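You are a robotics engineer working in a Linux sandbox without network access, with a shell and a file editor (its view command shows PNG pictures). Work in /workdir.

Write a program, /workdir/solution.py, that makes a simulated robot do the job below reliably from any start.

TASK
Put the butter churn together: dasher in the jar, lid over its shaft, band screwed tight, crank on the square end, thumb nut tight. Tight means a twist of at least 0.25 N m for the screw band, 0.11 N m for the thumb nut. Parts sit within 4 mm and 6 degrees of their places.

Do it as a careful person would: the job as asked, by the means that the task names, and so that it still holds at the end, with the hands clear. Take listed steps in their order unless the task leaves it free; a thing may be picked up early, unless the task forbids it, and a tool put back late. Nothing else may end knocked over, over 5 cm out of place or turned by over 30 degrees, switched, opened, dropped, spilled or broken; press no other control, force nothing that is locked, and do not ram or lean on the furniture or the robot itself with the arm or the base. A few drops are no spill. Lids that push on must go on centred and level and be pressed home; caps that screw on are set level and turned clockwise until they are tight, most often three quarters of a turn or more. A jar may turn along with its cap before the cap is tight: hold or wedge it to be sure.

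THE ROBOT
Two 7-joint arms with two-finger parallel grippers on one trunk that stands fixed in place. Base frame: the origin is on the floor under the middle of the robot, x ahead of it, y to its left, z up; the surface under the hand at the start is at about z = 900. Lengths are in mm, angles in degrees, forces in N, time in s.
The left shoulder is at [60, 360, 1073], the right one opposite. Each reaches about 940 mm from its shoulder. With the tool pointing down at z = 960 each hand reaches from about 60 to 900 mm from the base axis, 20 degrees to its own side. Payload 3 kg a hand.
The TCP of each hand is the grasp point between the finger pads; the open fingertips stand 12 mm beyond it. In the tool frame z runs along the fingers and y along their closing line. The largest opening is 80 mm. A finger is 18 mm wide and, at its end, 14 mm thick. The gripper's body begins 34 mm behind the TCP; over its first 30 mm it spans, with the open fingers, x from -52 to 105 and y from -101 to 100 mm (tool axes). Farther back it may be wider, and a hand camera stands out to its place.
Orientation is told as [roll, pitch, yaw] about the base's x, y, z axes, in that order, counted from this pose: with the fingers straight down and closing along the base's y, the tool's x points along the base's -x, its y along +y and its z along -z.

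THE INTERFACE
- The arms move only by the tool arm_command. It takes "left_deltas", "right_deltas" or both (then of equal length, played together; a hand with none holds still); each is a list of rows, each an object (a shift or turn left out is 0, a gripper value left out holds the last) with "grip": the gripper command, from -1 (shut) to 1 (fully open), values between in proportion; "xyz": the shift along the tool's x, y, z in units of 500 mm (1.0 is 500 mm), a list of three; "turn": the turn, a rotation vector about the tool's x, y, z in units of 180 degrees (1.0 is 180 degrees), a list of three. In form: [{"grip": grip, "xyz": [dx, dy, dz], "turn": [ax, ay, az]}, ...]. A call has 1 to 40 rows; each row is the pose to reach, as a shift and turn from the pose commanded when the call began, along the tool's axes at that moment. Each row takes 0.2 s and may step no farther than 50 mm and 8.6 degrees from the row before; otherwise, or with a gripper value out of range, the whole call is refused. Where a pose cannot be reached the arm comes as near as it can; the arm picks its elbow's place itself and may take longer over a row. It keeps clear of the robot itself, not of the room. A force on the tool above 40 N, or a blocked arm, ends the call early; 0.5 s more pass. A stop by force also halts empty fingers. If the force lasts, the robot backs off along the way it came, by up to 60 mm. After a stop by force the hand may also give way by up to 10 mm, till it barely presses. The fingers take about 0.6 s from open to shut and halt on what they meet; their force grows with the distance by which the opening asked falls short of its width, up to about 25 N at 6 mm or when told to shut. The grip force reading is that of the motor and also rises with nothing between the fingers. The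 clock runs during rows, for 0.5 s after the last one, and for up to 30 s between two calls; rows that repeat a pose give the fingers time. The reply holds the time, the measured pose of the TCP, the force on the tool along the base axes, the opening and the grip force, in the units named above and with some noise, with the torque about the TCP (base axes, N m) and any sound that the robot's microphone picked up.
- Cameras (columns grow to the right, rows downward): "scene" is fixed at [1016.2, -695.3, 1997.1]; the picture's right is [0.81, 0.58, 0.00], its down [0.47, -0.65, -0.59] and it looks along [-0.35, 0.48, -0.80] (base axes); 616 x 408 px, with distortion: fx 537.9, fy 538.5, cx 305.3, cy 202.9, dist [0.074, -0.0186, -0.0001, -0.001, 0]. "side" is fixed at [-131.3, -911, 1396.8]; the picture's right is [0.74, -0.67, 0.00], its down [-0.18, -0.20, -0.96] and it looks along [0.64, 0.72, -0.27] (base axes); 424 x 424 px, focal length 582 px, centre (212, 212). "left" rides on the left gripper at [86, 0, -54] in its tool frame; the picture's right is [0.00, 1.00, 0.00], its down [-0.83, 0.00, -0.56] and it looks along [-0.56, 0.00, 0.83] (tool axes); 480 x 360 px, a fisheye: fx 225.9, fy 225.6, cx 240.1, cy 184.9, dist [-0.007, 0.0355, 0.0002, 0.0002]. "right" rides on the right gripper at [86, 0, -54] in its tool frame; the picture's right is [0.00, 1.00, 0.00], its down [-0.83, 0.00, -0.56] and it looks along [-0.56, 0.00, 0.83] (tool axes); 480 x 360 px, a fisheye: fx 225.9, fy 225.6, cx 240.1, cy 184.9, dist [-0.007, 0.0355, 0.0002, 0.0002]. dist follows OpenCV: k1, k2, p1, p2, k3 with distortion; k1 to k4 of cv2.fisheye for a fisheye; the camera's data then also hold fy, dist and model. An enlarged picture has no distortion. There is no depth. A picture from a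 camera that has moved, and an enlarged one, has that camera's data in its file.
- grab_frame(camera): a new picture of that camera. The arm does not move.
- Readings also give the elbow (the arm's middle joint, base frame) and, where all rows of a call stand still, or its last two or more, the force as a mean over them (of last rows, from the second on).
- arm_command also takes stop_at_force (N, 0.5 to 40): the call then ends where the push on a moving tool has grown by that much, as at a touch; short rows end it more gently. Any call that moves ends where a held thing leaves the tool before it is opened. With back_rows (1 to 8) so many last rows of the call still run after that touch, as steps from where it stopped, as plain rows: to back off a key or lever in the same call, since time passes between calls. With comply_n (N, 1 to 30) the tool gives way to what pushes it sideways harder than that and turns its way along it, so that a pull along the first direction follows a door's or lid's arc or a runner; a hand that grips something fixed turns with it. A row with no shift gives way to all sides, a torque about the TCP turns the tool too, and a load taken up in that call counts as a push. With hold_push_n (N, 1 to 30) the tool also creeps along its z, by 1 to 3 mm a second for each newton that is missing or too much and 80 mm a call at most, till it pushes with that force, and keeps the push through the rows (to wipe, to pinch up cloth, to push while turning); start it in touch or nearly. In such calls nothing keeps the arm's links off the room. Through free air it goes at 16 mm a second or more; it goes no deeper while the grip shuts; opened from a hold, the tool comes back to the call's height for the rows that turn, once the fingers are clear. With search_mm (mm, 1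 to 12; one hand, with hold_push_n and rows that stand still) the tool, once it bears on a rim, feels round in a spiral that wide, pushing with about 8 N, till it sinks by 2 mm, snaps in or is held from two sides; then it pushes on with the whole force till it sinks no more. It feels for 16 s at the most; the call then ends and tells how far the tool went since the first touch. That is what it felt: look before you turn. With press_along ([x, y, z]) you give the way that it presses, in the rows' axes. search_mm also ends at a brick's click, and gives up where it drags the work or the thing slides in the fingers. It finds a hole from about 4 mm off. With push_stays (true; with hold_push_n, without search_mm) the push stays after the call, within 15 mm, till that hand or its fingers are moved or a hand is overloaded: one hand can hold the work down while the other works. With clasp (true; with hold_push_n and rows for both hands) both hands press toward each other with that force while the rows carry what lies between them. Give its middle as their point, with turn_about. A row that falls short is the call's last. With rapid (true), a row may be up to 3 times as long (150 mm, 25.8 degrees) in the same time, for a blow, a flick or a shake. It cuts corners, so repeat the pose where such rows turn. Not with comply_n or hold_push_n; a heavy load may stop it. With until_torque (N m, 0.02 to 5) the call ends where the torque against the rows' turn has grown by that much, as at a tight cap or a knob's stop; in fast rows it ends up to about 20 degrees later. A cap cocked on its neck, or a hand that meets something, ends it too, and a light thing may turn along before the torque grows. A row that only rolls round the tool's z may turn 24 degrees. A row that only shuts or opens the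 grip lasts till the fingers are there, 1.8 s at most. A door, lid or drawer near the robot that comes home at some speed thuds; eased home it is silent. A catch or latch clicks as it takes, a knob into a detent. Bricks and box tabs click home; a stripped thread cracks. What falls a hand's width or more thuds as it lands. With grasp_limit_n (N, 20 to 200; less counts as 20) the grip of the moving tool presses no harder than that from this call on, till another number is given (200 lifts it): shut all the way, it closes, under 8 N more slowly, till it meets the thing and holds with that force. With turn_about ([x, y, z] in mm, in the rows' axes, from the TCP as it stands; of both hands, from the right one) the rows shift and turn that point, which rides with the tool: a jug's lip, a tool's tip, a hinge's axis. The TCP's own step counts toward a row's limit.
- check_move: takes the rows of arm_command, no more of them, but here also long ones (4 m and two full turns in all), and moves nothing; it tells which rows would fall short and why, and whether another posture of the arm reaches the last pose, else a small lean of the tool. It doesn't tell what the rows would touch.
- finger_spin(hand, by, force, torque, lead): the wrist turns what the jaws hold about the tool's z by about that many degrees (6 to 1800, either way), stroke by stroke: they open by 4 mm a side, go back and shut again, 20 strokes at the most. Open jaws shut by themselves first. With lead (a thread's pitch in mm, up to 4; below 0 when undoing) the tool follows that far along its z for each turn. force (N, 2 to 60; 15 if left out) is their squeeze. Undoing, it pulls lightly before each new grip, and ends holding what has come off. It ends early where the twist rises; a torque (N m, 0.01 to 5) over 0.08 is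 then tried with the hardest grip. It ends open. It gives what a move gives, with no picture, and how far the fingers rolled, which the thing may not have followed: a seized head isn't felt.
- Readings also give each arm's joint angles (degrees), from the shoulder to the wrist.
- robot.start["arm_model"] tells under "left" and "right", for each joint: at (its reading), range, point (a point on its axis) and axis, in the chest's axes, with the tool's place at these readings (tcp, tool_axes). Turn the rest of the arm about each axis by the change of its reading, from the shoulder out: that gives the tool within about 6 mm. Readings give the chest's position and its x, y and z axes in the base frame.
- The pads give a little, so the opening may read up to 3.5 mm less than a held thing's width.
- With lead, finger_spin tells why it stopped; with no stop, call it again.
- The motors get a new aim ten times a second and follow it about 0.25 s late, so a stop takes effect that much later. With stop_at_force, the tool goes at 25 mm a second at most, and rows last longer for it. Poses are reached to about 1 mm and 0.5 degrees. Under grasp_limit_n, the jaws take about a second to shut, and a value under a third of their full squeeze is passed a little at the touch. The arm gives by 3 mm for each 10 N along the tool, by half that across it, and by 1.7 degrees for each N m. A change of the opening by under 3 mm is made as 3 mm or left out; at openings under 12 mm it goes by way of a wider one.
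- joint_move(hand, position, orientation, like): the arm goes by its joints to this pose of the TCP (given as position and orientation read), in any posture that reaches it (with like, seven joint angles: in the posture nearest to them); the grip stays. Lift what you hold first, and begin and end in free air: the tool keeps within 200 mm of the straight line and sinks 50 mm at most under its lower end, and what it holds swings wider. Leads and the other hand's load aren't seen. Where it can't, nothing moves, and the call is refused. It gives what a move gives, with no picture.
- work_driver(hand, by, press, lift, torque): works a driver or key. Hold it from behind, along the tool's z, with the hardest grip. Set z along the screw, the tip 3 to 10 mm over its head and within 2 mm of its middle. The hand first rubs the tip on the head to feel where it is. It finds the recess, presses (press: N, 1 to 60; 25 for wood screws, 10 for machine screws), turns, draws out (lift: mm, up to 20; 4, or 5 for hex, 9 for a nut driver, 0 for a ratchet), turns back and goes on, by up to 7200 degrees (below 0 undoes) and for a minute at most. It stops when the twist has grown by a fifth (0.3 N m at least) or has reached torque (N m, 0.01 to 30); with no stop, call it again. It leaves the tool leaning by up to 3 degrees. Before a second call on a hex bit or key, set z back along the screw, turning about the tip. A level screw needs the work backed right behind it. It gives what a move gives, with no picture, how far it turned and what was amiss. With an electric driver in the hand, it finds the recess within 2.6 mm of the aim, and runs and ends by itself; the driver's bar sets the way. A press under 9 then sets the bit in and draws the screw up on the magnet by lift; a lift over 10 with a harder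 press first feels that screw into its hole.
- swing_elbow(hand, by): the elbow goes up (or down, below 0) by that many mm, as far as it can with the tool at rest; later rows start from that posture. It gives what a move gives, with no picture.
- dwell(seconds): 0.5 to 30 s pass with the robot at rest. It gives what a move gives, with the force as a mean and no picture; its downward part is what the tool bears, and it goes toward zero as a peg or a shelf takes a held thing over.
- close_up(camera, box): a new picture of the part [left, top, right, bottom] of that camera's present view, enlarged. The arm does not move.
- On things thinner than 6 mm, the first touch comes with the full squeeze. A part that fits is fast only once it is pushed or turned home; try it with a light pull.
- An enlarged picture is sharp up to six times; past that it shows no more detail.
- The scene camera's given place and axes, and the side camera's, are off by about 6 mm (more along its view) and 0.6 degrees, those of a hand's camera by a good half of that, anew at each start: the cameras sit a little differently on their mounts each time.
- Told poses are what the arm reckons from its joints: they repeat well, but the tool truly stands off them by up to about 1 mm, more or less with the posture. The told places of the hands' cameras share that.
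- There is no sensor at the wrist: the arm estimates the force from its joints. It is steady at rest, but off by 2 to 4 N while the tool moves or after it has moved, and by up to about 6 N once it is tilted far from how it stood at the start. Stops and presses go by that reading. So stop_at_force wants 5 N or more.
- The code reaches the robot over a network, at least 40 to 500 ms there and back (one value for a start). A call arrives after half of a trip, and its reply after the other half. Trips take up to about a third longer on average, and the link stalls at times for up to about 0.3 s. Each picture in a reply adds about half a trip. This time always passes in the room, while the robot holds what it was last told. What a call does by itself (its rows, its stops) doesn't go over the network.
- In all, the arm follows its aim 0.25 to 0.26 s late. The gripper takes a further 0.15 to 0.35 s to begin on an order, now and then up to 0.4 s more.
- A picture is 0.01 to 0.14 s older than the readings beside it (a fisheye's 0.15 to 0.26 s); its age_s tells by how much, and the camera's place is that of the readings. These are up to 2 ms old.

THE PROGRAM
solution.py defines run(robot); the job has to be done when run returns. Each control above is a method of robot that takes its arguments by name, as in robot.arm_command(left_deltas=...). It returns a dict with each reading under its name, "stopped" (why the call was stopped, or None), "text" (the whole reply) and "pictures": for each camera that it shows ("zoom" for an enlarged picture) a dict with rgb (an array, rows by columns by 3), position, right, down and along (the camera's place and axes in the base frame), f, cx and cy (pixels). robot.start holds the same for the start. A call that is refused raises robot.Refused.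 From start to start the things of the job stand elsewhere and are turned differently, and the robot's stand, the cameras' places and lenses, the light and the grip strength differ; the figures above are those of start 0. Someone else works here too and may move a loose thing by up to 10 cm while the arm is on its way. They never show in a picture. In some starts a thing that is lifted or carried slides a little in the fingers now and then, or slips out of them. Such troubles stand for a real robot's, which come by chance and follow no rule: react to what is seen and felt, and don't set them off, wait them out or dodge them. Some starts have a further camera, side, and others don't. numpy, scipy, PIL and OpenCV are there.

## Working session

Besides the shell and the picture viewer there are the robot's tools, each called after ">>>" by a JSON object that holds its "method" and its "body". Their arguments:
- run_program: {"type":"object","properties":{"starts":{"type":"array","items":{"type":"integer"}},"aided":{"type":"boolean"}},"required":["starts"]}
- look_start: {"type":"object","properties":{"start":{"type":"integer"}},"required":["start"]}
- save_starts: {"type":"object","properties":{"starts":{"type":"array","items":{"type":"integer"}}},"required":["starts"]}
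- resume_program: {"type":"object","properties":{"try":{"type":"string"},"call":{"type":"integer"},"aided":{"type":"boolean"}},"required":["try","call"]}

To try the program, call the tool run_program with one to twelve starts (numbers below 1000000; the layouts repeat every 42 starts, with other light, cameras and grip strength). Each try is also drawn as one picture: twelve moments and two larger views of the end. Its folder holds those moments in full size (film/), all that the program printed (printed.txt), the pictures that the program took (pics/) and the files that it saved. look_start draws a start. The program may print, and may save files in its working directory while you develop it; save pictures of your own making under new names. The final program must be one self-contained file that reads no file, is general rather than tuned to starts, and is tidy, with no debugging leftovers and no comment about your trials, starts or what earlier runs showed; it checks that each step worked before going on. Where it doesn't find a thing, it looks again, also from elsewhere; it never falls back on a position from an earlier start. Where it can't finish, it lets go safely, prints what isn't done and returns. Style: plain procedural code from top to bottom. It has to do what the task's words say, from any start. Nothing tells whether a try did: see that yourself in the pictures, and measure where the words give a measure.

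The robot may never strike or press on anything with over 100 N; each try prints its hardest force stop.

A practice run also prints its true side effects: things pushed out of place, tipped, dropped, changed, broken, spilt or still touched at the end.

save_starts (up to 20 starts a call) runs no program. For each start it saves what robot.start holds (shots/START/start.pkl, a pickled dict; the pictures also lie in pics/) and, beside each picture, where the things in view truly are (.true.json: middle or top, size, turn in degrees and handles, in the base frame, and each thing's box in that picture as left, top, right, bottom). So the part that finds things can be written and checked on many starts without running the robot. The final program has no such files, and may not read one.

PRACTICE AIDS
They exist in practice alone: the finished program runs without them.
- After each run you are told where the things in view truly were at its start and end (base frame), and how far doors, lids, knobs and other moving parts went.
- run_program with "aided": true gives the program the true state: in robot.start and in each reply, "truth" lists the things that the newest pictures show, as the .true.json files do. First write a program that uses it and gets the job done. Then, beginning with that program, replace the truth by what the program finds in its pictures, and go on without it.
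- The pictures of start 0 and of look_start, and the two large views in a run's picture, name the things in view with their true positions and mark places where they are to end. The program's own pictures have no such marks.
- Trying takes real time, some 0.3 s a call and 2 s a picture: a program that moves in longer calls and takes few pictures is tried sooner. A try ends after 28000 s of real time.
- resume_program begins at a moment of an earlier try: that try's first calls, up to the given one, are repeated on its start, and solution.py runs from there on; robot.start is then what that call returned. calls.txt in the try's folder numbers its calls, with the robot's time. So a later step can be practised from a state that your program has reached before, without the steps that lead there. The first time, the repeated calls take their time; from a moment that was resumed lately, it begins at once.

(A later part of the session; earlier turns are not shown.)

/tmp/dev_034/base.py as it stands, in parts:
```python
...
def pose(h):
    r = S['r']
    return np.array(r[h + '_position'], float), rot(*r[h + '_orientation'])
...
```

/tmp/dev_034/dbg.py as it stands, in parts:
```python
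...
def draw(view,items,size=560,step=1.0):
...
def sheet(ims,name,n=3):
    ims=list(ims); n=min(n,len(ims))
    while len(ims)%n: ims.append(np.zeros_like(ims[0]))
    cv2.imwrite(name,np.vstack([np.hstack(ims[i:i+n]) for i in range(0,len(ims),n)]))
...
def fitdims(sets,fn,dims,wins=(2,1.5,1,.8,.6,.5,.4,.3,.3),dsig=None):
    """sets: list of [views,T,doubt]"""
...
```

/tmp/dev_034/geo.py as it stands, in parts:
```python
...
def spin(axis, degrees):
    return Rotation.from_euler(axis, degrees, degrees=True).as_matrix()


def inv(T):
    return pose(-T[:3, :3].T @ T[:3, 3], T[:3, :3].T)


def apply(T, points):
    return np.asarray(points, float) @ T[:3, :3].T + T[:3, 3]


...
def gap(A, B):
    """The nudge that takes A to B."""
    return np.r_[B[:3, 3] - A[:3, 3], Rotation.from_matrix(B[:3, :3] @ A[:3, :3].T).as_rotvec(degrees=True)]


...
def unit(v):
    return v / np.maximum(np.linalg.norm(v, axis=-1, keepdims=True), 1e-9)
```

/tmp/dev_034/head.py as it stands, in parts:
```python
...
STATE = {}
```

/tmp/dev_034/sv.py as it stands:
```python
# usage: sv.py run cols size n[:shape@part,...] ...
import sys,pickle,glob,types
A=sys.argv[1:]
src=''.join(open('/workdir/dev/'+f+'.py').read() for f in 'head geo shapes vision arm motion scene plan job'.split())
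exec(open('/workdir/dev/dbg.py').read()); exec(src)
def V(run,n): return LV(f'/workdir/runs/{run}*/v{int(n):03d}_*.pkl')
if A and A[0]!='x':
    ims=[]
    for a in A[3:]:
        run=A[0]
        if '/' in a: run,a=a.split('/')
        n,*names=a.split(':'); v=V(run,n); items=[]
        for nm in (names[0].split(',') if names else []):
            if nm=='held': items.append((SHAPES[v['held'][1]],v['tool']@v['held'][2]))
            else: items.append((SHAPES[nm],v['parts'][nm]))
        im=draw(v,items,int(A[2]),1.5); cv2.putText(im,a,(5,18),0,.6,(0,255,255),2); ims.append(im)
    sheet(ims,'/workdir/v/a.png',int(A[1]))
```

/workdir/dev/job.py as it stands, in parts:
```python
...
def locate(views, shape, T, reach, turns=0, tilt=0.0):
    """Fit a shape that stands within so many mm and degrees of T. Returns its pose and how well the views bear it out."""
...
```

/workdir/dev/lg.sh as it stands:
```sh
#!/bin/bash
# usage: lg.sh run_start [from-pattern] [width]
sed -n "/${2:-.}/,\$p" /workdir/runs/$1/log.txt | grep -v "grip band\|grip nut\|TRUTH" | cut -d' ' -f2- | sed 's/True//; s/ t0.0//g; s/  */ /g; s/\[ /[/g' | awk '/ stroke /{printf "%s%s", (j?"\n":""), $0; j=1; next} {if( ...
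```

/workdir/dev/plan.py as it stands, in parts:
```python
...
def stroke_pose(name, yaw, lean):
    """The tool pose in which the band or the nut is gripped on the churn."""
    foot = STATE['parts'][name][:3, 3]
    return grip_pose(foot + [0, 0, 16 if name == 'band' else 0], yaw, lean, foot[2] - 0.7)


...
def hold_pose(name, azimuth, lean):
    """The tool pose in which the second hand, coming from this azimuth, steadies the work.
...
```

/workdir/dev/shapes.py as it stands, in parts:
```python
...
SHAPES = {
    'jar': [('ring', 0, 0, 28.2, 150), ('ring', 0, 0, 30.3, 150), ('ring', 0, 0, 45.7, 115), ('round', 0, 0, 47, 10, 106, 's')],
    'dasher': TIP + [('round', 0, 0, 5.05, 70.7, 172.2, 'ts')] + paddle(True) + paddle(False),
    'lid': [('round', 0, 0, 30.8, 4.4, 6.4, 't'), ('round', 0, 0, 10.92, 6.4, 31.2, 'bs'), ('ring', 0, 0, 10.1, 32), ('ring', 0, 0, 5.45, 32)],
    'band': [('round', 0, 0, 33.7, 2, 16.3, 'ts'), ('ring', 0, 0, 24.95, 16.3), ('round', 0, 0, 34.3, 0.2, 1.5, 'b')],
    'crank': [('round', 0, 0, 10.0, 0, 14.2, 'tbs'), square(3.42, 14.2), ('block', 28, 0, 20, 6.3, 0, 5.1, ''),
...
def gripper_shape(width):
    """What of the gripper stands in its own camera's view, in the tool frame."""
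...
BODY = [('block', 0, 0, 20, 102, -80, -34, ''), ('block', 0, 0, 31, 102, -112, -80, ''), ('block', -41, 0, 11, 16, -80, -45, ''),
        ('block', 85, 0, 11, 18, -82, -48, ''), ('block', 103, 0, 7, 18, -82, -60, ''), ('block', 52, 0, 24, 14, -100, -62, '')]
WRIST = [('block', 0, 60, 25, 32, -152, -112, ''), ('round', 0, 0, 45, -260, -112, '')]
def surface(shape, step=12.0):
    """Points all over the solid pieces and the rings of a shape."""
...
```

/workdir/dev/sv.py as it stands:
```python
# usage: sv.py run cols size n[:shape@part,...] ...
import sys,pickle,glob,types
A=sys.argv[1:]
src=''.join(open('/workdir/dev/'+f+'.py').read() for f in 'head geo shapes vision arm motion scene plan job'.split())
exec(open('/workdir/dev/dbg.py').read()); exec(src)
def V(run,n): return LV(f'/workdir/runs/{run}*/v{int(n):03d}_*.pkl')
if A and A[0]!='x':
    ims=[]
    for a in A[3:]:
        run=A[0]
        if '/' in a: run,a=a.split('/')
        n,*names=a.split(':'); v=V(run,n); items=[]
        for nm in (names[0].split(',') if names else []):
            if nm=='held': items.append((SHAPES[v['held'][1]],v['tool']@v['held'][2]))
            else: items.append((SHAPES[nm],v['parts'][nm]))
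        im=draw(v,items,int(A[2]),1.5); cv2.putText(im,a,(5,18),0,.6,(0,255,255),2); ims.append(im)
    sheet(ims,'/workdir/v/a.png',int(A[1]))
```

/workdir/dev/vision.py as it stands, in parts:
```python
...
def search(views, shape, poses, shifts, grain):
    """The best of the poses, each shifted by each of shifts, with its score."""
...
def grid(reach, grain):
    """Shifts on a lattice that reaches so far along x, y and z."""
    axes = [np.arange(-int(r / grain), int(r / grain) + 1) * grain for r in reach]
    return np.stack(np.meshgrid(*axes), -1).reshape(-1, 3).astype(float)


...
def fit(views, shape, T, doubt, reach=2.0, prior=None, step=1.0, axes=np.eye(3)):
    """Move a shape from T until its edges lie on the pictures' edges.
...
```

```bash
cd /workdir/dev && ./lg.sh 043_start3 "CHECKPOINT band_tight" 200 | head -14; echo; ./lg.sh 043_start4 "CHECKPOINT crank" 200 | head -18; echo; ./lg.sh 043_start7 "CHECKPOINT crank" 330 | head -16; echo; ./lg.sh 043_start11 "CHECKPOINT lid" 220 | head -90 | sed 's/\[[-0-9. ]*\] o/o/'
```

```text
c159 v60 CHECKPOINT band_tight
c159 v60 PLAN crank left 2 [567. -54. 917. -134. -15.] [509. 205. 1095. -104. -15.] [30. 45.]
c161 v61 see crank (568.5 -53.5 901.4 y38.2) 0.97
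c163 v62 see crank (568.6 -53.4 900.9 y38.1) 0.96
c165 v63 see crank (568.7 -53.4 900.6 y38.1) 0.94
c166 v63 grip crank 18.60 24.20
c169 v64 held crank [-0.1 0. -0.1 -0. -0.2 0.4] [7.4 -0. -6.1 0.3 -9.4 3. ] [0.42 0.66]
c172 v66 see dasher (514.6 212.3 907.0 y4.8) 0.36
c172 v66 SETBACK the churn is not where it was
c176 v67 held crank [0. -0. 0. 0. -0.1 0.1] [2.8 -0.1 -1.2 0. -9.8 1.9] [0.26 0.42]
c178 v67 lower -5.00 [0.4 0.2 -1.8] 18.60
c215 v83 survey crank 531,-89 0.71 nut 667,-13 0.68 jar 511,204 0.52
c215 v83 PLAN crank left 2 [530. -89. 917. -151. -15.] [511. 204. 1095. -104. -15.] [30. 46.]
c217 v84 see crank (531.3 -89.2 901.8 y18.7) 0.95

c194 v67 CHECKPOINT crank
c194 v67 PLAN crank right 2 [632. 55. 917. 96. 15.] [737. -106. 1096. 55. 15.] [30. 25.]
c196 v68 see crank (631.8 54.3 900.6 y95.5) 0.97
c198 v69 see crank (631.9 54.2 901.0 y95.5) 0.94
c200 v70 see crank (631.7 55.6 900.0 y95.5) 0.91
c201 v70 grip crank 18.30 39.90
c204 v71 held crank [0.1 -0. 0.3 -0. 0.3 1.3] [0.2 -0. 0.2 -0. 0.5 1.3] [0.8 0.81]
c207 v73 see dasher (736.8 -104.6 907.9 y-34.0) 0.82
c209 v74 held crank [0. -0. -0. 0. 0.1 0. ] [-0.1 -0. -0. 0. 0.3 0. ] [0.8 0.81]
c210 v75 see dasher (736.8 -104.6 907.9 y-34.7) 0.80
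c211 v75 lower -0.50 [0.1 1.3 1.4] 18.30
c216 v77 seated crank (736.5 -105.6 1081.2 y54.5 t6.8) 0.91 over 0.7
c217 v77 CHECKPOINT crank
c217 v77 PLAN nut right 3 [657. -261. 917. 10. 15.] [736. -105. 1116. -20. 15.] [30. 25.]
c219 v78 see nut (657.7 -260.2 900.3 y-5.0) 0.83
c221 v79 see nut (657.2 -260.3 900.8 y-5.0) 0.78
c223 v80 see nut (657.3 -260.3 900.9 y-5.0) 0.70
c227 v81 held nut [0.1 -0.1 -0.1 0. -0.1 -0. ] [-2.7 -0. 1.2 0.1 0.9 -0. ] [0.6 0.52]

c222 v88 CHECKPOINT crank
c222 v88 PLAN nut right 13 [684. 44. 917. 150. 15.] [606. 162. 1116. 53. 15.] [26. 10.]
c224 v89 see nut (682.1 44.9 900.7 y0.0) 0.77
c226 v90 see nut (682.0 45.1 900.2 y-0.0) 0.68
c228 v91 see nut (682.6 44.9 900.7 y-0.0) 0.69
c232 v92 held nut [-0.1 0. -0.1 -0. 0.1 0. ] [3. 0. -1.5 0. -12. -0. ] [0.53 0.46]
c235 v94 see dasher (606.7 161.7 908.0 y83.3) 0.73
c237 v95 held nut [0. -0. -0. -0. 0. 0.] [0.1 0. 0.2 -0. -1.6 -0. ] [0.52 0.54]
c238 v96 see dasher (606.6 161.8 908.1 y83.3) 0.67
c239 v96 lower -0.70 [2.2 0.9 0.7] 18.80
c243 v97 REACH right hand out of reach, approached as far as the arm can: row 3 (row 3: the arm is stretched; short by 6.0 mm and 0.0 degrees) [-15.6, -37.7, -5.7, 130.4, -3.3, 87.1, -65.2] [41.9, 53.2, 5.8, 25.3, -2.7, 88.5, -8.2]
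c243 v97 SETBACK the right hand did not get there (out of reach)
c279 v113 survey nut 834,379 0.26 jar 607,161 0.46
c309 v129 survey nut 756,394 0.30 jar 607,161 0.47
c309 v129 SETBACK the nut was not found

c80 v40 CHECKPOINT lid
c80 v40 PLAN band right 15 [657. -301. 917. 170. -50.] [660. -7. 1059. 167. -50.] [17. 27.]
c82 v41 see band (658.1 -301.4 898.8 y-5.0) 0.95
c84 v42 see band (658.0 -301.5 898.8 y-5.0) 0.97
c85 v42 SETBACK the right hand did not get there (stopped in row 8 (right hand): the force on the tool changed by as much as was asked; the commanded pose now lies on the row's line, as far along as the tool got)
c121 v58 survey band 659,-301 0.86 crank 697,-101 0.59 nut 649,102 0.69 jar 662,-8 0.51
c121 v58 PLAN band left 16 [657. -300. 917. -200. -50.] [660. -8. 1059. -188. -50.] [17. 34.]
c124 v59 see band (658.8 -301.5 899.5 y0.0) 0.95
c126 v60 see band (658.7 -301.5 899.6 y0.0) 0.96
c128 v61 see band (658.6 -301.3 899.4 y0.0) 0.99
c132 v62 held band [0.1 0.1 0.1 -0. -0.1 0. ] [1.3 0.1 -0.1 0. -11.2 -0. ] [0.75 0.7 ]
c135 v64 see lid (661.7 -7.3 1045.6 y-8.2) 0.86
c137 v65 held band [-0. -0. -0. -0. 0.2 0. ] [-0.1 -0. 0. -0. 1. 0. ] [0.82 0.82]
c138 v66 see lid (661.7 -7.4 1045.6 y-8.2) 0.83
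c140 v67 held band [-0. -0. 0. -0. 0.2 -0. ] [-0.3 -0. 0.2 -0. 1.7 0. ] [0.76 0.76]
c141 v68 see lid (661.7 -7.4 1045.7 y-8.2) 0.82
c142 v68 lower -0.20 [-3. 0.7 0.4] 67.80
c147 v70 seated band (660.5 -7.2 1042.3 y11.7 t0.3) 0.85 over -0.6
c149 v70 CHECKPOINT band
c149 v70 PLAN turn band right -50 -60.00 60 100 82 195
c152 v71 follow band (661.4 -7.6 1041.9 y11.7) 0.90 (661.1 -7.0 907.2 y-5.6) 0.80
c154 v72 follow band (661.1 -7.5 1042.3 y11.7) 0.95 (660.7 -6.9 907.0 y-4.1) 0.81
c157 v72 stroke 60 [-2.8 -0.52 -0.61 -59.75] [-2.6 1.8 9.4] -0.04 rel 60 jar 96 o-0.08 d0.04 | (661.2 -7.8 1041.7 y11.7) 0.96 (661.6 -7.5 906.9 y-4.8) 0.82
c163 v73 stroke 60 [-2.69 0.11 -1.2 -59.85] [-3.5 -1.4 8.5] 0.03 rel 1 jar 95 o0.02 d0.01 | (661.1 -7.5 1041.0 y11.7) 0.95 (661.3 -7.2 907.0 y-4.4) 0.85
c169 v74 stroke 60 [-2.8 -0.42 -1.26 -59.51] [-0.7 0.4 8.1] 0.00 rel 301 jar 95 o0.00 d0.00 | (661.2 -7.4 1040.4 y11.7) 0.97 (661.5 -7.2 906.9 y-2.9) 0.87
c175 v75 stroke 60 [-2.59 0.02 -0.62 -59.82] [-1.1 2. 9.6] -0.16 rel 241 jar 95 o-0.17 d0.01 | (661.2 -7.1 1039.9 y11.7) 0.96 (661.5 -6.8 907.0 y-3.3) 0.88
c181 v76 stroke 60 [-2.75 -0.04 -1.26 -60.05] [-4. 0. 9.] -0.09 rel 181 jar 95 o-0.06 d-0.03 | (661.4 -7.3 1038.9 y11.7) 0.97 (661.7 -7.0 906.9 y-5.2) 0.84
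c187 v77 stroke 60 [-2.62 -0.21 -1.06 -60.05] [-3.8 -1.2 10.2] -0.01 rel 121 jar 95 o-0.08 d0.07 | (661.5 -7.7 1037.8 y11.7) 0.97 (661.8 -7.3 906.5 y17.2) 0.67
c193 v78 press [-1.12 -0.42 -5.25] [-1.3 1.4 31.3]
c196 v78 stroke 12 [-0.56 0.06 -0.79 -12.01] [-6. -1.5 -1.4] -0.28 rel 108 jar 95 o-0.28 d0.00
c201 v78 stroke 12 [-0.46 -0.64 -0.49 -11.85] [-1.1 -3.6 -2.4] -0.13 rel 97 jar 95 o-0.26 d0.13
c206 v78 stroke 12 [-0.36 0.26 -0.69 -11.75] [-4.2 -1.2 -2.5] -0.15 rel 85 jar 95 o-0.15 d0.00
c211 v78 stroke 12 [-0.56 0.46 0.21 -12.04] [-0.6 1.9 -0.3] -0.15 rel 73 jar 95 o-0.27 d0.12
c216 v78 stroke 12 [-0.46 -0.44 -0.59 -11.95] [-2. -2.1 -2.2] -0.21 rel 61 jar 95 o-0.14 d-0.07
c221 v78 stroke 12 [-0.56 0.36 0.61 -11.8 ] [-1.1 2.4 0.9] -0.28 rel 49 jar 95 o-0.21 d-0.07
c226 v78 stroke 12 [-0.46 -0.04 -0.69 -11.92] [-1.8 1.4 -1.7] -0.19 rel 37 jar 95 o-0.24 d0.05
c231 v78 stroke 12 [-0.46 0.06 -0.09 -11.68] [-0.6 1.8 -2.1] -0.08 rel 25 jar 95 o-0.21 d0.13 | (662.7 -11.6 1037.2 y11.7) 0.96 (662.9 -11.9 906.7 y-6.6) 0.90
c236 v79 SETBACK the band does not get tight
c271 v95 survey crank 697,-101 0.61 nut 649,102 0.69 jar 663,-12 0.48
c271 v95 PLAN turn band right -42 -50.00 60 110 82 195
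c274 v96 follow band (662.7 -11.7 1036.8 y11.7) 0.94 (662.9 -12.0 906.5 y-6.0) 0.86
c276 v97 follow band (662.7 -11.4 1037.2 y11.7) 0.93 (663.0 -11.9 906.7 y-7.8) 0.84
c279 v97 stroke 60 [-1.17 -0.03 -2.89 -59.87] [0.2 1.2 8.6] 0.06 rel 24 jar 38 o-0.08 d0.14 | (664.1 -10.8 1037.3 y11.7) 0.94 (663.9 -11.3 906.8 y23.3) 0.79
c285 v98 press [-0.48 0.88 -5.35] [-2.7 2.2 30.2]
c288 v98 stroke 12 [-1.43 0.6 0.66 -11.07] [-2.7 -1.2 -1.4] 0.44 rel 20 jar 31 o-0.20 d0.64
c293 v98 stroke 12 [0.47 -1.8 -0.04 -11.1 ] [-2.7 -5.5 -1.5] 0.27 rel 20 jar 29 o-0.18 d0.45
c298 v98 stroke 12 [-1.03 1.2 0.36 -11.63] [0.7 2.7 -0.2] 0.31 rel 19 jar 28 o-0.19 d0.50
c303 v98 stroke 12 [-0.53 0.2 0.16 -11.07] [0.8 1.1 1. ] 0.37 rel 19 jar 27 o-0.16 d0.53 | (664.8 -13.7 1037.3 y11.7) 0.92 (664.7 -13.0 907.2 y20.4) 0.83
c308 v99 CHECKPOINT band_tight
c308 v99 PLAN crank right relay 31 [648. -130. 933. 30. 30.] [561. -356. 933. 65. 30.] [23. 28.]
c310 v100 see crank (697.7 -102.6 901.0 y-149.9) 0.91
c312 v101 see crank (699.5 -101.5 900.9 y-150.0) 0.61
c314 v102 see crank (698.9 -102.4 901.0 y-150.7) 0.67
c315 v102 grip crank 16.00 26.30
c318 v103 held crank [-0. 0. -0. 0. -0. -0.] [8.6 0. 7.7 -0.1 -19.8 -0.2] [0.19 0.1 ]
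c320 v103 lower -0.40 [-1.4 0.2 -0.5] 16.00
c322 v103 CHECKPOINT crank
c322 v103 PLAN crank right 3 [584. -304. 916. 76. -0.] [665. -13. 1094. 120. -0.] [30. 29.]
c324 v104 see crank (580.5 -304.3 901.4 y-110.5) 0.98
c326 v105 see crank (580.2 -304.3 901.0 y-110.3) 0.87
c328 v106 see crank (580.1 -304.2 900.5 y-110.5) 0.85
c329 v106 grip crank 18.90 26.30
c332 v107 held crank [-0.1 -0. -0. 0.1 -0. -0.2] [-0.1 -0. -0. 0.1 -0. -0.3] [0.74 0.74]
c335 v109 see dasher (674.5 -22.3 907.2 y-10.6) 0.30
c335 v109 SETBACK the churn is not where it was
c339 v110 held crank [-0. -0. 0. -0. -0.1 0. ] [-0.1 -0. 0.1 -0. -0. 0. ] [0.76 0.76]
c341 v110 lower -0.60 [-0.8 0.9 1. ] 18.90
c378 v126 survey crank 584,-304 0.71 nut 649,102 0.68 jar 665,-13 0.48
c378 v126 PLAN crank right 2 [584. -304. 916. 137. -0.] [665. -13. 1094. 120. -0.] [30. 29.]
c380 v127 see crank (583.9 -303.9 901.0 y-54.0) 0.88
c382 v128 see crank (583.7 -303.6 900.4 y-54.0) 0.92
c384 v129 see crank (583.6 -303.5 900.2 y-53.9) 0.79
c385 v129 grip crank 18.90 25.80
c388 v130 held crank [-0.4 0.1 0. -0. -0.4 -0.4] [-0.8 0. 0.3 -0.1 0.1 -0.4] [0.75 0.74]
c391 v132 see dasher (674.7 -22.0 907.5 y-10.2) 0.33
c391 v132 SETBACK the churn is not where it was
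c395 v133 held crank [-0.2 -0. 0.1 -0. -0.1 0.1] [-0.4 -0.1 0.3 -0.1 0.3 0.1] [0.77 0.77]
c397 v133 lower -0.60 [-0.6 -0.7 0.1] 18.90
c434 v149 survey crank 585,-304 0.68 nut 649,102 0.69 jar 665,-13 0.48
c434 v149 PLAN crank right 2 [584. -303. 917. 137. -15.] [665. -12. 1096. 120. -15.] [30. 27.]
c436 v150 see crank (584.5 -304.1 901.8 y-53.5) 0.94
c438 v151 see crank (584.4 -304.3 901.1 y-53.3) 0.94
c440 v152 see crank (584.7 -304.4 901.0 y-53.0) 0.78
c441 v152 grip crank 18.90 25.90
c444 v153 held crank [-0. -0.1 -0.2 -0.1 0.1 0. ] [0. -0.1 -0.3 -0.3 0. 0.1] [0.78 0.78]
c447 v155 see dasher (664.2 -12.1 906.8 y23.9) 0.74
c449 v156 held crank [0. 0. -0. -0.1 -0.1 0.1] [0.1 0. -0.1 -0.1 -0.2 0.1] [0.74 0.74]
c450 v157 see dasher (664.2 -12.1 906.6 y17.4) 0.74
c451 v157 lower 1.90 [-0.5 0.1 1.7] 18.90
c456 v159 seated crank (664.3 -11.9 1081.1 y-68.1 t7.3) 0.88 over 1.8
```

```bash
cd /workdir/dev && python3 sv.py 043_start3 4 400 64:held 65:dasher 66:dasher 043_start11/78:dasher 043_start11/108:dasher 043_start11/109:dasher 043_start11/131:dasher 043_start11/103:held 043_start4/91:held 043_start4/92:dasher 043_start4/93:dasher 043_start11/42:band; ./lg.sh 043_start4 "CHECKPOINT crank" 200 | sed -n 18,28p; sed -n 245,260p ../runs/043_start4/calls.txt; grep "^c25[0-9]" ../runs/043_start4/joints.txt
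```

```text
c227 v81 held nut [0.1 -0.1 -0.1 0. -0.1 -0. ] [-2.7 -0. 1.2 0.1 0.9 -0. ] [0.6 0.52]
c230 v83 see dasher (736.7 -104.5 907.7 y-34.7) 0.83
c232 v84 held nut [0.1 -0. -0.1 0. -0. -0. ] [3.8 -0. 8.9 -0. 3.6 -0. ] [0.59 0.61]
c233 v85 see dasher (736.7 -104.5 907.6 y-34.7) 0.81
c234 v85 lower 14.20 [-0.7 1.2 3.4] 20.00
c235 v85 lower 14.20 [0.3 1.5 1.7] 20.00
c238 v86 held nut [-0.1 0. -0.1 0. -0.3 -0. ] [3.4 -0. 0.7 -0. 15.8 -0.1] [0.27 0.45]
c241 v88 see dasher (736.6 -104.6 907.6 y-34.7) 0.75
c243 v89 held nut [0. -0. 0. -0. -0. 0.] [3. 0. 0.5 -0. -2.2 0. ] [0.37 0.39]
c244 v90 see dasher (736.6 -104.6 907.7 y-34.7) 0.56
c245 v90 lower 15.00 [-0.7 0.9 0.9] 20.00
245 478.2 s arm_command
246 479.7 s arm_command
247 480.7 s arm_command
248 482.4 s arm_command
249 482.7 s close_up
250 483.4 s close_up
251 485.2 s arm_command
252 485.5 s close_up
253 487.4 s arm_command
254 488.9 s arm_command
255 489.8 s arm_command
256 491.2 s arm_command
257 494.5 s arm_command
258 494.8 s grab_frame
259 497.7 s arm_command
260 497.9 s grab_frame
c251 right [753.5, -154.0, 1138.4, -19.4, 32.2, -0.3] [7.7, 17.6, 14.1, 94.0, -33.6, 48.0, 57.9]
c253 right [778.3, -120.6, 1166.0, -19.9, 15.0, 0.2] [9.7, 33.8, 17.6, 60.9, -20.4, 75.9, 46.5]
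c254 left [379.2, 499.1, 1230.2, -44.9, -0.1, -0.1] [-25.5, -37.5, 1.4, 130.3, 0.8, 87.3, -69.3]
c255 left [380.9, 499.4, 1230.3, -44.9, -0.1, -0.1] [-25.4, -37.3, 1.4, 130.1, 0.8, 87.2, -69.2]
c256 right [778.3, -120.5, 1166.3, -19.9, 15.2, 0.2] [9.7, 33.6, 17.6, 61.2, -20.4, 75.7, 46.6]
c257 right [379.4, -500.1, 1229.4, 45.1, 0.5, -0.2] [-13.5, -38.2, -7.3, 130.7, -4.2, 86.8, -64.1]
c259 left [479.8, 160.2, 1199.6, -0.1, -0.5, 0.1] [-27.9, -25.3, 43.9, 117.4, 17.4, 82.4, 10.5]
c259 right [479.9, -160.0, 1200.7, 0.3, 0.1, -0.1] [-13.3, -21.3, 32.7, 118.0, 11.4, 80.3, 15.3]
```

View /workdir/v/a.png

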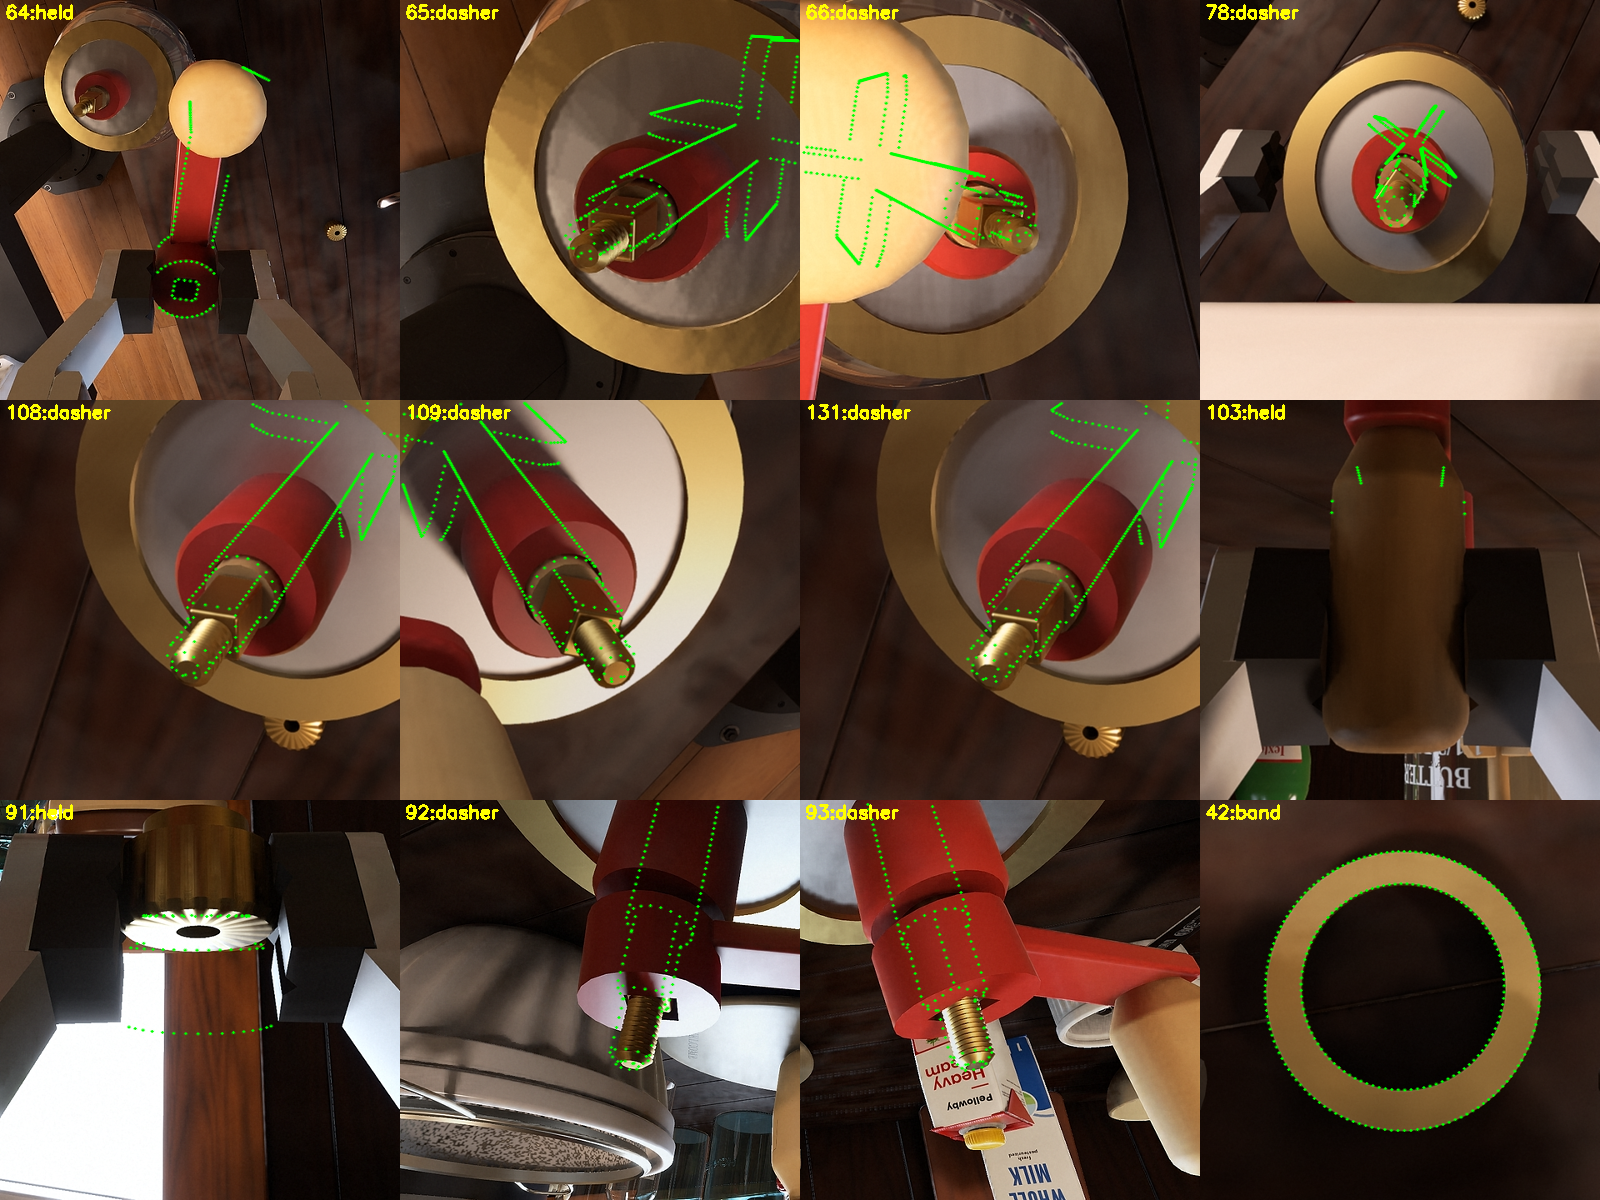

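```bash
cd /workdir/dev && cat > t32.py <<'E'
import sys; sys.argv=['x','x']
exec(open('sv.py').read())
STATE.update(parts={'crank':pose([0,0,1080]),'nut':pose([0,0,1094.5]),'dasher':pose([0,0,907.5])})
fine=lambda o: np.vstack([surface(BODY+gripper_shape(o)[1:],4),surface(WRIST,8)])
for hl in (75,62):
    H=cKDTree(apply(hold_pose('nut',0,hl),fine(40)))
    for lean in (0,10,18,26):
        print(hl,lean,[ (a,round(H.query(apply(stroke_pose('nut',a,lean),fine(34)))[0].min())) for a in (-45,-35,-30,-23,-15,0,15,23,30,35,45)])
E
python3 t32.py
cat > t33.py <<'E'
import sys; sys.argv=['x','x']
exec(open('sv.py').read())
import re
# all held measurements of the runs: still / restricted slid
def held(run,n):
    v=V(run,n); hand,name,G=v['held']; T=v['tool']; views=[V(run,n-1),v] if name=='dasher' else [v]
    shape,twist=SHAPES[name],name in('crank','dasher')
    up=(T@G)[:3,2]; axes=np.c_[unit(np.cross(T[:3,1],up)),T[:3,1],up]
    still=fit(views,shape,T@G,np.array([0.3,0.2,0.3,0.3,0.6,1.5*twist]),1.0+(name=='dasher'),axes=axes)[0]
    C=T@pose([0,0,3])
    slid=search(views,shape,[C@pose(R=spin('y',a))@inv(C)@T@G for a in range(-24,25,2)],(grid([1,0,8],1)-[0,0,6])@axes.T,1)[0]
    slid=fit(views,shape,slid,np.array([.7,0.2,2,0.5,2,4*twist]),axes=axes)[0]
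    sc=[search(views,shape,P,np.zeros((1,3)),0.5)[1] for P in (still,slid)]
    su=[fit(views,shape,P,np.zeros(6))[1] for P in (still,slid)]
    return name,[(gap(T@G,P).reshape(2,3)@axes).ravel().round(1) for P in (still,slid)],np.array(sc),np.array(su),views,still,slid
if __name__=='__main__':
  for f in sorted(glob.glob('/workdir/runs/04[3]_*/log.txt')):
    run=f.split('/')[-2]
    for l in open(f):
        if ' held ' in l:
            n=int(l.split()[2][1:]); name,d,sc,su,*_=held(run+'/../'+run,n) if 0 else held(run+'/',n) if 0 else held(run,n)
            if abs(d[1][[0,2]]).max()>1.2 or abs(d[1][4])>2.5 or sc[1]>1.05*sc[0]: print(run[4:],n,name,d[1],sc,su)
E
sed -i "s|def V(run,n): return LV(f'/workdir/runs/{run}\*/v|def V(run,n): return LV(f'/workdir/runs/{run}/v|" sv.py; grep "def V" sv.py; time python3 t33.py
```

```text
75 0 [(-45, 5), (-35, 12), (-30, 16), (-23, 19), (-15, 24), (0, 34), (15, 24), (23, 19), (30, 16), (35, 12), (45, 5)]
75 10 [(-45, 9), (-35, 14), (-30, 17), (-23, 21), (-15, 26), (0, 36), (15, 26), (23, 21), (30, 17), (35, 14), (45, 9)]
75 18 [(-45, 11), (-35, 15), (-30, 18), (-23, 22), (-15, 27), (0, 36), (15, 27), (23, 22), (30, 18), (35, 15), (45, 11)]
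75 26 [(-45, 12), (-35, 17), (-30, 19), (-23, 23), (-15, 27), (0, 34), (15, 27), (23, 23), (30, 19), (35, 17), (45, 12)]
62 0 [(-45, 1), (-35, 4), (-30, 10), (-23, 18), (-15, 19), (0, 21), (15, 19), (23, 18), (30, 10), (35, 4), (45, 1)]
62 10 [(-45, 1), (-35, 10), (-30, 16), (-23, 20), (-15, 25), (0, 33), (15, 25), (23, 20), (30, 16), (35, 10), (45, 1)]
62 18 [(-45, 4), (-35, 15), (-30, 17), (-23, 21), (-15, 26), (0, 34), (15, 26), (23, 21), (30, 17), (35, 15), (45, 4)]
62 26 [(-45, 7), (-35, 16), (-30, 19), (-23, 22), (-15, 25), (0, 33), (15, 25), (23, 22), (30, 19), (35, 16), (45, 7)]
def V(run,n): return LV(f'/workdir/runs/{run}/v{int(n):03d}_*.pkl')
start0 44 band [ 0.9 -0.  -0.   0.1 -8.8  0. ] [0.83 0.82] [0.96 0.87]
start0 47 band [ 0.9 -0.1 -0.3  0.1 -9.2 -0. ] [0.84 0.75] [0.94 0.77]
start0 49 band [ 0.9  0.  -0.4  0.  -8.9  0. ] [0.81 0.8 ] [0.9  0.83]
start1 23 dasher [-0.3  0.2 -1.4  0.1 -0.  -4.1] [0.72 0.72] [0.8  0.84]
start1 27 dasher [-0.1  0.1 -1.3  0.   0.4  0.2] [0.73 0.73] [0.8  0.84]Traceback (most recent call last):
  File "/workdir/dev/t33.py", line 21, in <module>
    n=int(l.split()[2][1:]); name,d,sc,su,*_=held(run+'/../'+run,n) if 0 else held(run+'/',n) if 0 else held(run,n)
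                                                                                                        ~~~~^^^^^^^
  File "/workdir/dev/t33.py", line 6, in held
    v=V(run,n); hand,name,G=v['held']; T=v['tool']; views=[V(run,n-1),v] if name=='dasher' else [v]
                ^^^^^^^^^^^
TypeError: cannot unpack non-iterable NoneType object

real	0m7.174s
user	0m7.200s
sys	0m0.212s
```

```bash
cd /workdir/dev && sed -i "s/if ' held ' in l:/if l.split()[3]=='held':/; s/held(run+'\/..\/'+run,n) if 0 else held(run+'\/',n) if 0 else //; s/04\[3\]_/0[34][0-9]_/" t33.py && sed -i "s|for f in sorted(glob.glob('/workdir/runs/0\[34\]\[0-9\]_\*/log.txt')):|for f in [f for f in sorted(glob.glob('/workdir/runs/0[34][0-9]_*/log.txt')) if f.split('/')[-2]>='036']:|; s/print(run\[4:\]/print(run/" t33.py && time python3 t33.py 2>&1 | awk '!/dasher/ || 1' | cut -c1-120
```

```text
036_start0 44 band [ 0.2 -0.1  0.4  0.2 -6.2  0. ] [0.8  0.81] [0.94 0.95]
036_start0 49 band [-0.6  0.1  0.1  0.2  3.7 -0. ] [0.91 0.91] [0.95 0.96]
041_start0 92 crank [ 1.3  0.  -0.   0.  -0.5  0.2] [0.77 0.79] [0.93 0.95]
041_start0 102 nut [ 0.6  0.   0.   0.  -1.7  0. ] [0.34 0.37] [0.66 0.73]
042_start0 102 nut [ 1.9 -0.  -0.9  0.1 -2.7  0. ] [0.35 0.33] [0.64 0.58]
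043_start0 44 band [ 0.9 -0.  -0.   0.1 -8.8  0. ] [0.83 0.82] [0.96 0.87]
043_start0 47 band [ 0.9 -0.1 -0.3  0.1 -9.2 -0. ] [0.84 0.75] [0.94 0.77]
043_start0 49 band [ 0.9  0.  -0.4  0.  -8.9  0. ] [0.81 0.8 ] [0.9  0.83]
043_start1 23 dasher [-0.3  0.2 -1.4  0.1 -0.  -4.1] [0.72 0.72] [0.8  0.84]
043_start1 27 dasher [-0.1  0.1 -1.3  0.   0.4  0.2] [0.73 0.73] [0.8  0.84]
043_start1 56 lid [ 0.2 -0.1 -3.7 -0.1 -0.   0. ] [0.11 0.72] [0.27 0.84]
043_start1 86 crank [  5.8   0.   18.3   0.1 -19.9   0.5] [0.47 0.69] [0.5  0.52]
043_start1 118 nut [ 1.4 -0.  -0.5  0.  -1.9  0. ] [0.48 0.45] [0.69 0.68]
043_start10 37 lid [ 1.4  0.  -0.7  0.1  0.   0. ] [0.69 0.75] [0.76 0.84]
043_start10 62 band [ 1.   0.  -0.2 -0.1 -8.8  0. ] [0.78 0.81] [0.91 0.82]
043_start10 65 band [ 0.8 -0.  -0.5 -0.  -7.7 -0. ] [0.83 0.85] [0.92 0.89]
043_start10 67 band [ 0.8 -0.  -0.5 -0.  -8.   0. ] [0.75 0.74] [0.88 0.82]
043_start10 91 nut [ 0.3 -0.   0.3  0.  -2.  -0. ] [0.46 0.52] [0.69 0.71]
043_start10 94 nut [-1.5  0.   0.4 -0.   3.2 -0. ] [0.54 0.46] [0.71 0.64]
043_start11 62 band [ 1.1  0.1 -0.4  0.  -9.3 -0. ] [0.75 0.73] [0.86 0.79]
043_start11 103 crank [  3.2  -0.   10.8   0.  -10.    0. ] [0.19 0.69] [0.25 0.  ]
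043_start11 163 nut [-1.6  0.   0.5 -0.1  2.  -0. ] [0.44 0.39] [0.73 0.59]
043_start3 34 lid [ 0.6 -0.1 -5.3  0.  -1.4  0. ] [0.16 0.76] [0.21 0.78]
043_start3 44 band [ 0.6  0.  -4.   0.2  2.5  0. ] [0.13 0.78] [0.19 0.89]
043_start3 47 band [ 0.6  0.1 -1.5  0.1  2.1  0. ] [0.68 0.71] [0.71 0.83]
043_start3 64 crank [-0.1  0.   0.2 -0.  -1.8  2.4] [0.42 0.6 ] [0.54 0.7 ]
043_start3 67 crank [ 2.6 -0.1 -1.  -0.  -9.5  1.9] [0.26 0.43] [0.31 0.57]
043_start3 87 crank [ 2.7 -0.  -2.   0.2 -4.9  3. ] [0.53 0.78] [0.62 0.92]
043_start3 134 nut [ 0.2 -0.   0.3 -0.  -2.1  0. ] [0.55 0.61] [0.7  0.78]
043_start4 47 band [ 0.7  0.  -0.2 -0.1 -7.4 -0. ] [0.82 0.79] [0.88 0.8 ]
043_start4 67 crank [ 0.  -0.   2.6 -0.  -2.   0. ] [0.62 0.84] [0. 0.]
043_start4 71 crank [-2.4 -0.1  1.2  0.   3.8  1.3] [0.8  0.68] [0.94 0.77]
043_start4 86 nut [ 0.3  0.   1.8 -0.1 10.9 -0.1] [0.27 0.46] [0.37 0.35]
043_start6 44 band [ 1.   0.1  0.   0.  -9.5 -0. ] [0.79 0.73] [0.9  0.75]
043_start6 77 nut [  1.7   0.   -1.2   0.  -11.9  -0. ] [0.43 0.36] [0.67 0.47]
043_start6 80 nut [ 0.3  0.   0.2  0.1 -1.7 -0. ] [0.48 0.52] [0.66 0.74]
043_start7 62 band [ 0.7  0.1 -0.4 -0.  -7.2 -0. ] [0.75 0.77] [0.89 0.88]
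043_start7 65 band [ 0.7 -0.  -0.5  0.  -7.2 -0. ] [0.82 0.84] [0.88 0.88]
043_start7 67 band [ 0.8 -0.  -0.3  0.1 -8.2 -0. ] [0.72 0.71] [0.88 0.83]
043_start7 82 crank [-0.3  0.   0.8 -0.  -1.3 -0.2] [0.56 0.68] [0.79 0.85]
043_start7 92 nut [  3.7   0.   -1.7  -0.  -12.4   0. ] [0.53 0.46] [0.66 0.45]
real	0m55.597s
user	0m55.114s
sys	0m0.911s
```

```bash
cd /workdir/dev && cat > t34.py <<'E'
exec(open('t33.py').read().split("if __name__")[0])
ims=[]
for run,n in [('043_start1',86),('043_start3',64),('043_start3',67),('043_start3',87),('043_start4',67),('043_start7',82)]:
    name,d,sc,su,views,still,slid=held(run,n)
    ims.append(draw(views[-1],[(SHAPES[name],slid)],520,1.2)); cv2.putText(ims[-1],'%s %d'%(run,n),(5,18),0,.6,(0,255,255),2)
sheet(ims,'/workdir/v/a.png',3)
E
python3 t34.py; grep -B6 -A8 "v86 held" ../runs/043_start1/log.txt | cut -c1-150
```

```text
427 c226 v82 CHECKPOINT band_tight
427 c226 v82 PLAN crank left relay 49 [814.  21. 933. -90.  30.] [670. 208. 933. -67.  30.] [25. 21.]
433 c228 v83 see crank (802.0 -33.7 900.8 y75.8 t0.0) 0.92
438 c230 v84 see crank (801.8 -35.0 900.2 y75.6 t0.0) 0.87
441 c232 v85 see crank (802.0 -34.7 900.0 y75.6 t0.0) 0.77
443 c233 v85 grip crank 16.20 23.40
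451 c236 v86 held crank [ 0.   0.1  0.1 -0.  -0.1  0.2] [  3.5   0.   16.4   0.  -18.3   0.2] [0.47 0.75]
457 c238 v86 lower -2.70 [ 0.5 -1.   4.8] 16.20
463 c240 v86 CHECKPOINT crank
463 c240 v86 PLAN crank left  3 [680. 151. 917. -90. -15.] [ 688.  -39. 1096. -202.  -15.] [30. 38.]
470 c242 v87 see crank (680.3 150.7 901.8 y99.5 t0.0) 0.98
474 c244 v88 see crank (680.4 150.7 901.4 y99.5 t0.0) 0.95
477 c246 v89 see crank (680.5 150.7 901.0 y99.5 t0.0) 0.92
480 c247 v89 grip crank 18.80 23.30
487 c250 v90 held crank [-0.1  0.1 -0.1  0.   0.  -0.4] [-0.2  0.   0.   0.1 -0.2 -1.2] [0.7  0.66]
```

View /workdir/v/a.png

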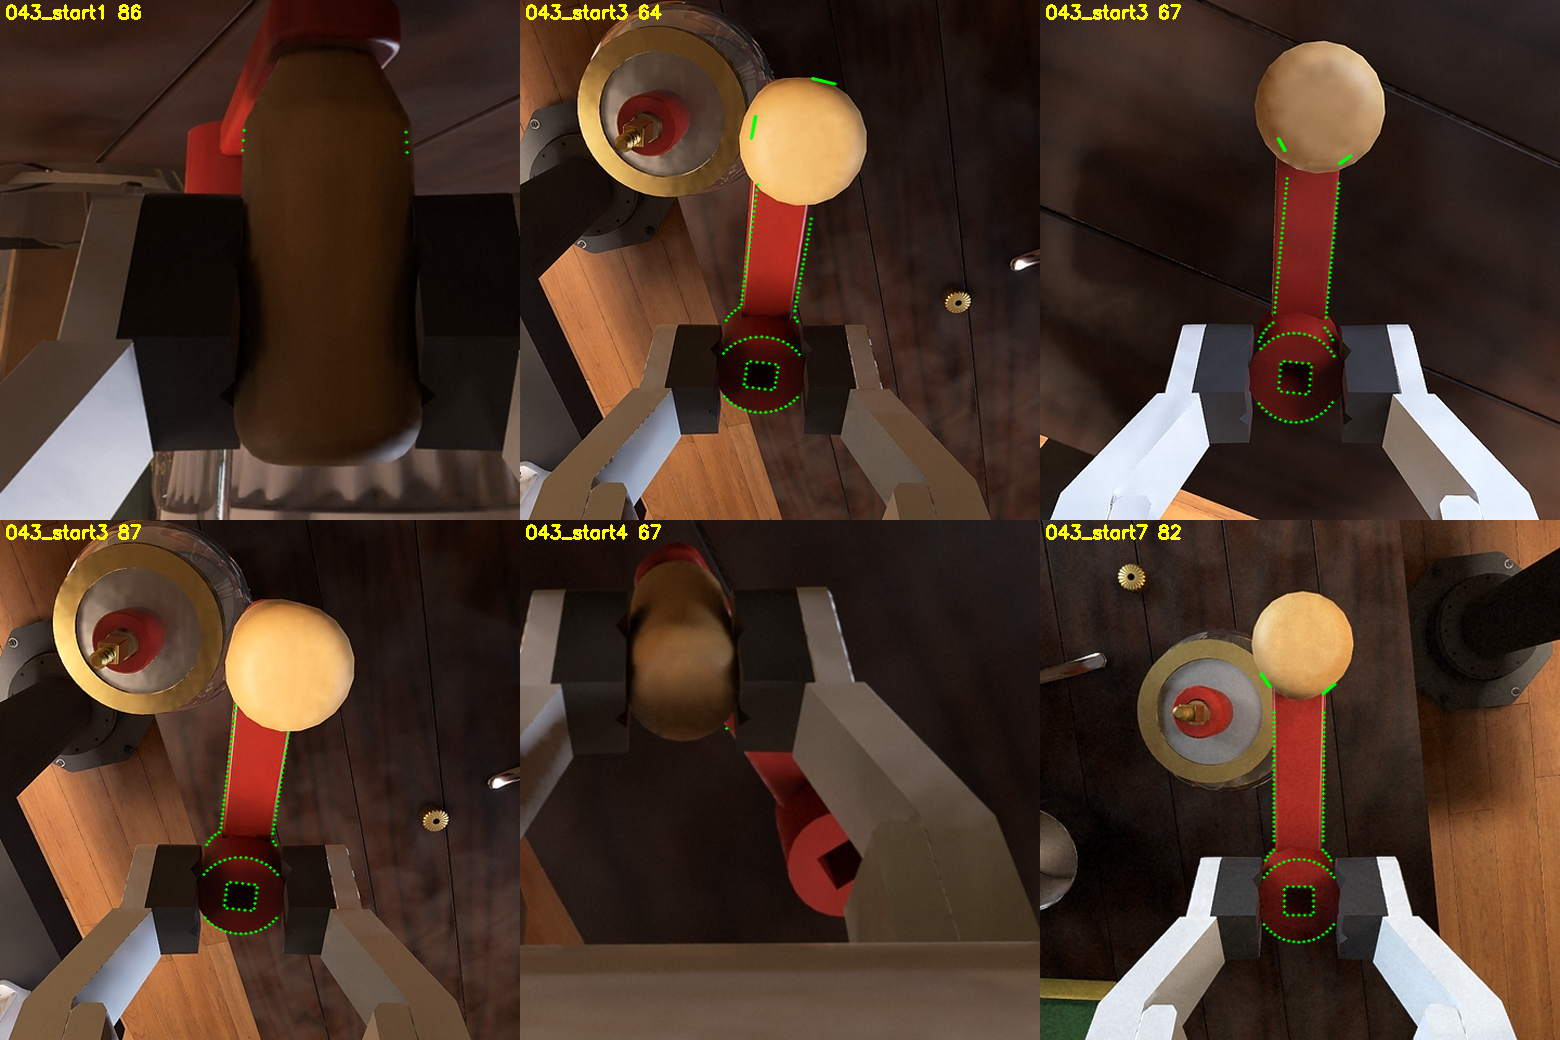

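```bash
cd /workdir/dev && cat > t35.py <<'E'
import sys; sys.argv=['x','x']
exec(open('sv.py').read())
sets=[]
for run,ns in [('043_start3',(61,62,63)),('043_start7',(79,80,81)),('043_start4',(68,69,70)),('043_start11',(104,105,106)),('043_start1',(87,88,89))]:
    vs=[V(run,n) for n in ns]; P=locate(vs,SHAPES['crank'],vs[2]['parts']['crank'],2,5)[0]
    sets.append([vs,P,np.array([1,1,1,0,0,2])])
def crank(x,r,z1,rr,zr): return SHAPES['crank'][:-1]+[('round',x,0,r,12,z1,'s'),('ring',x,0,rr,zr)]
sh=fitdims(sets,crank,dict(x=55.3,r=8.55,z1=36,rr=8.4,zr=38.5),wins=(1.5,1,.8,.6,.5,.4,.3),dsig=dict(z1=.01))
ims=[draw(v,[(sh,s[1])],390,1) for s in sets[:4] for v in s[0]]
sheet(ims,'/workdir/v/a.png',4)
E
python3 t35.py
```

```text
{'x': 56.14, 'r': 8.49, 'z1': 36.0, 'rr': 8.43, 'zr': 38.95}
[array([568.17, -53.93, 899.63]), array([567.93, -50.23, 900.24]), array([631.81,  54.68, 900.35]), array([ 580.39, -303.66,  900.13]), array([680.44, 149.96, 900.07])] [np.float64(38.3), np.float64(-145.2), np.float64(95.5), np.float64(-110.4), np.float64(99.3)]
```

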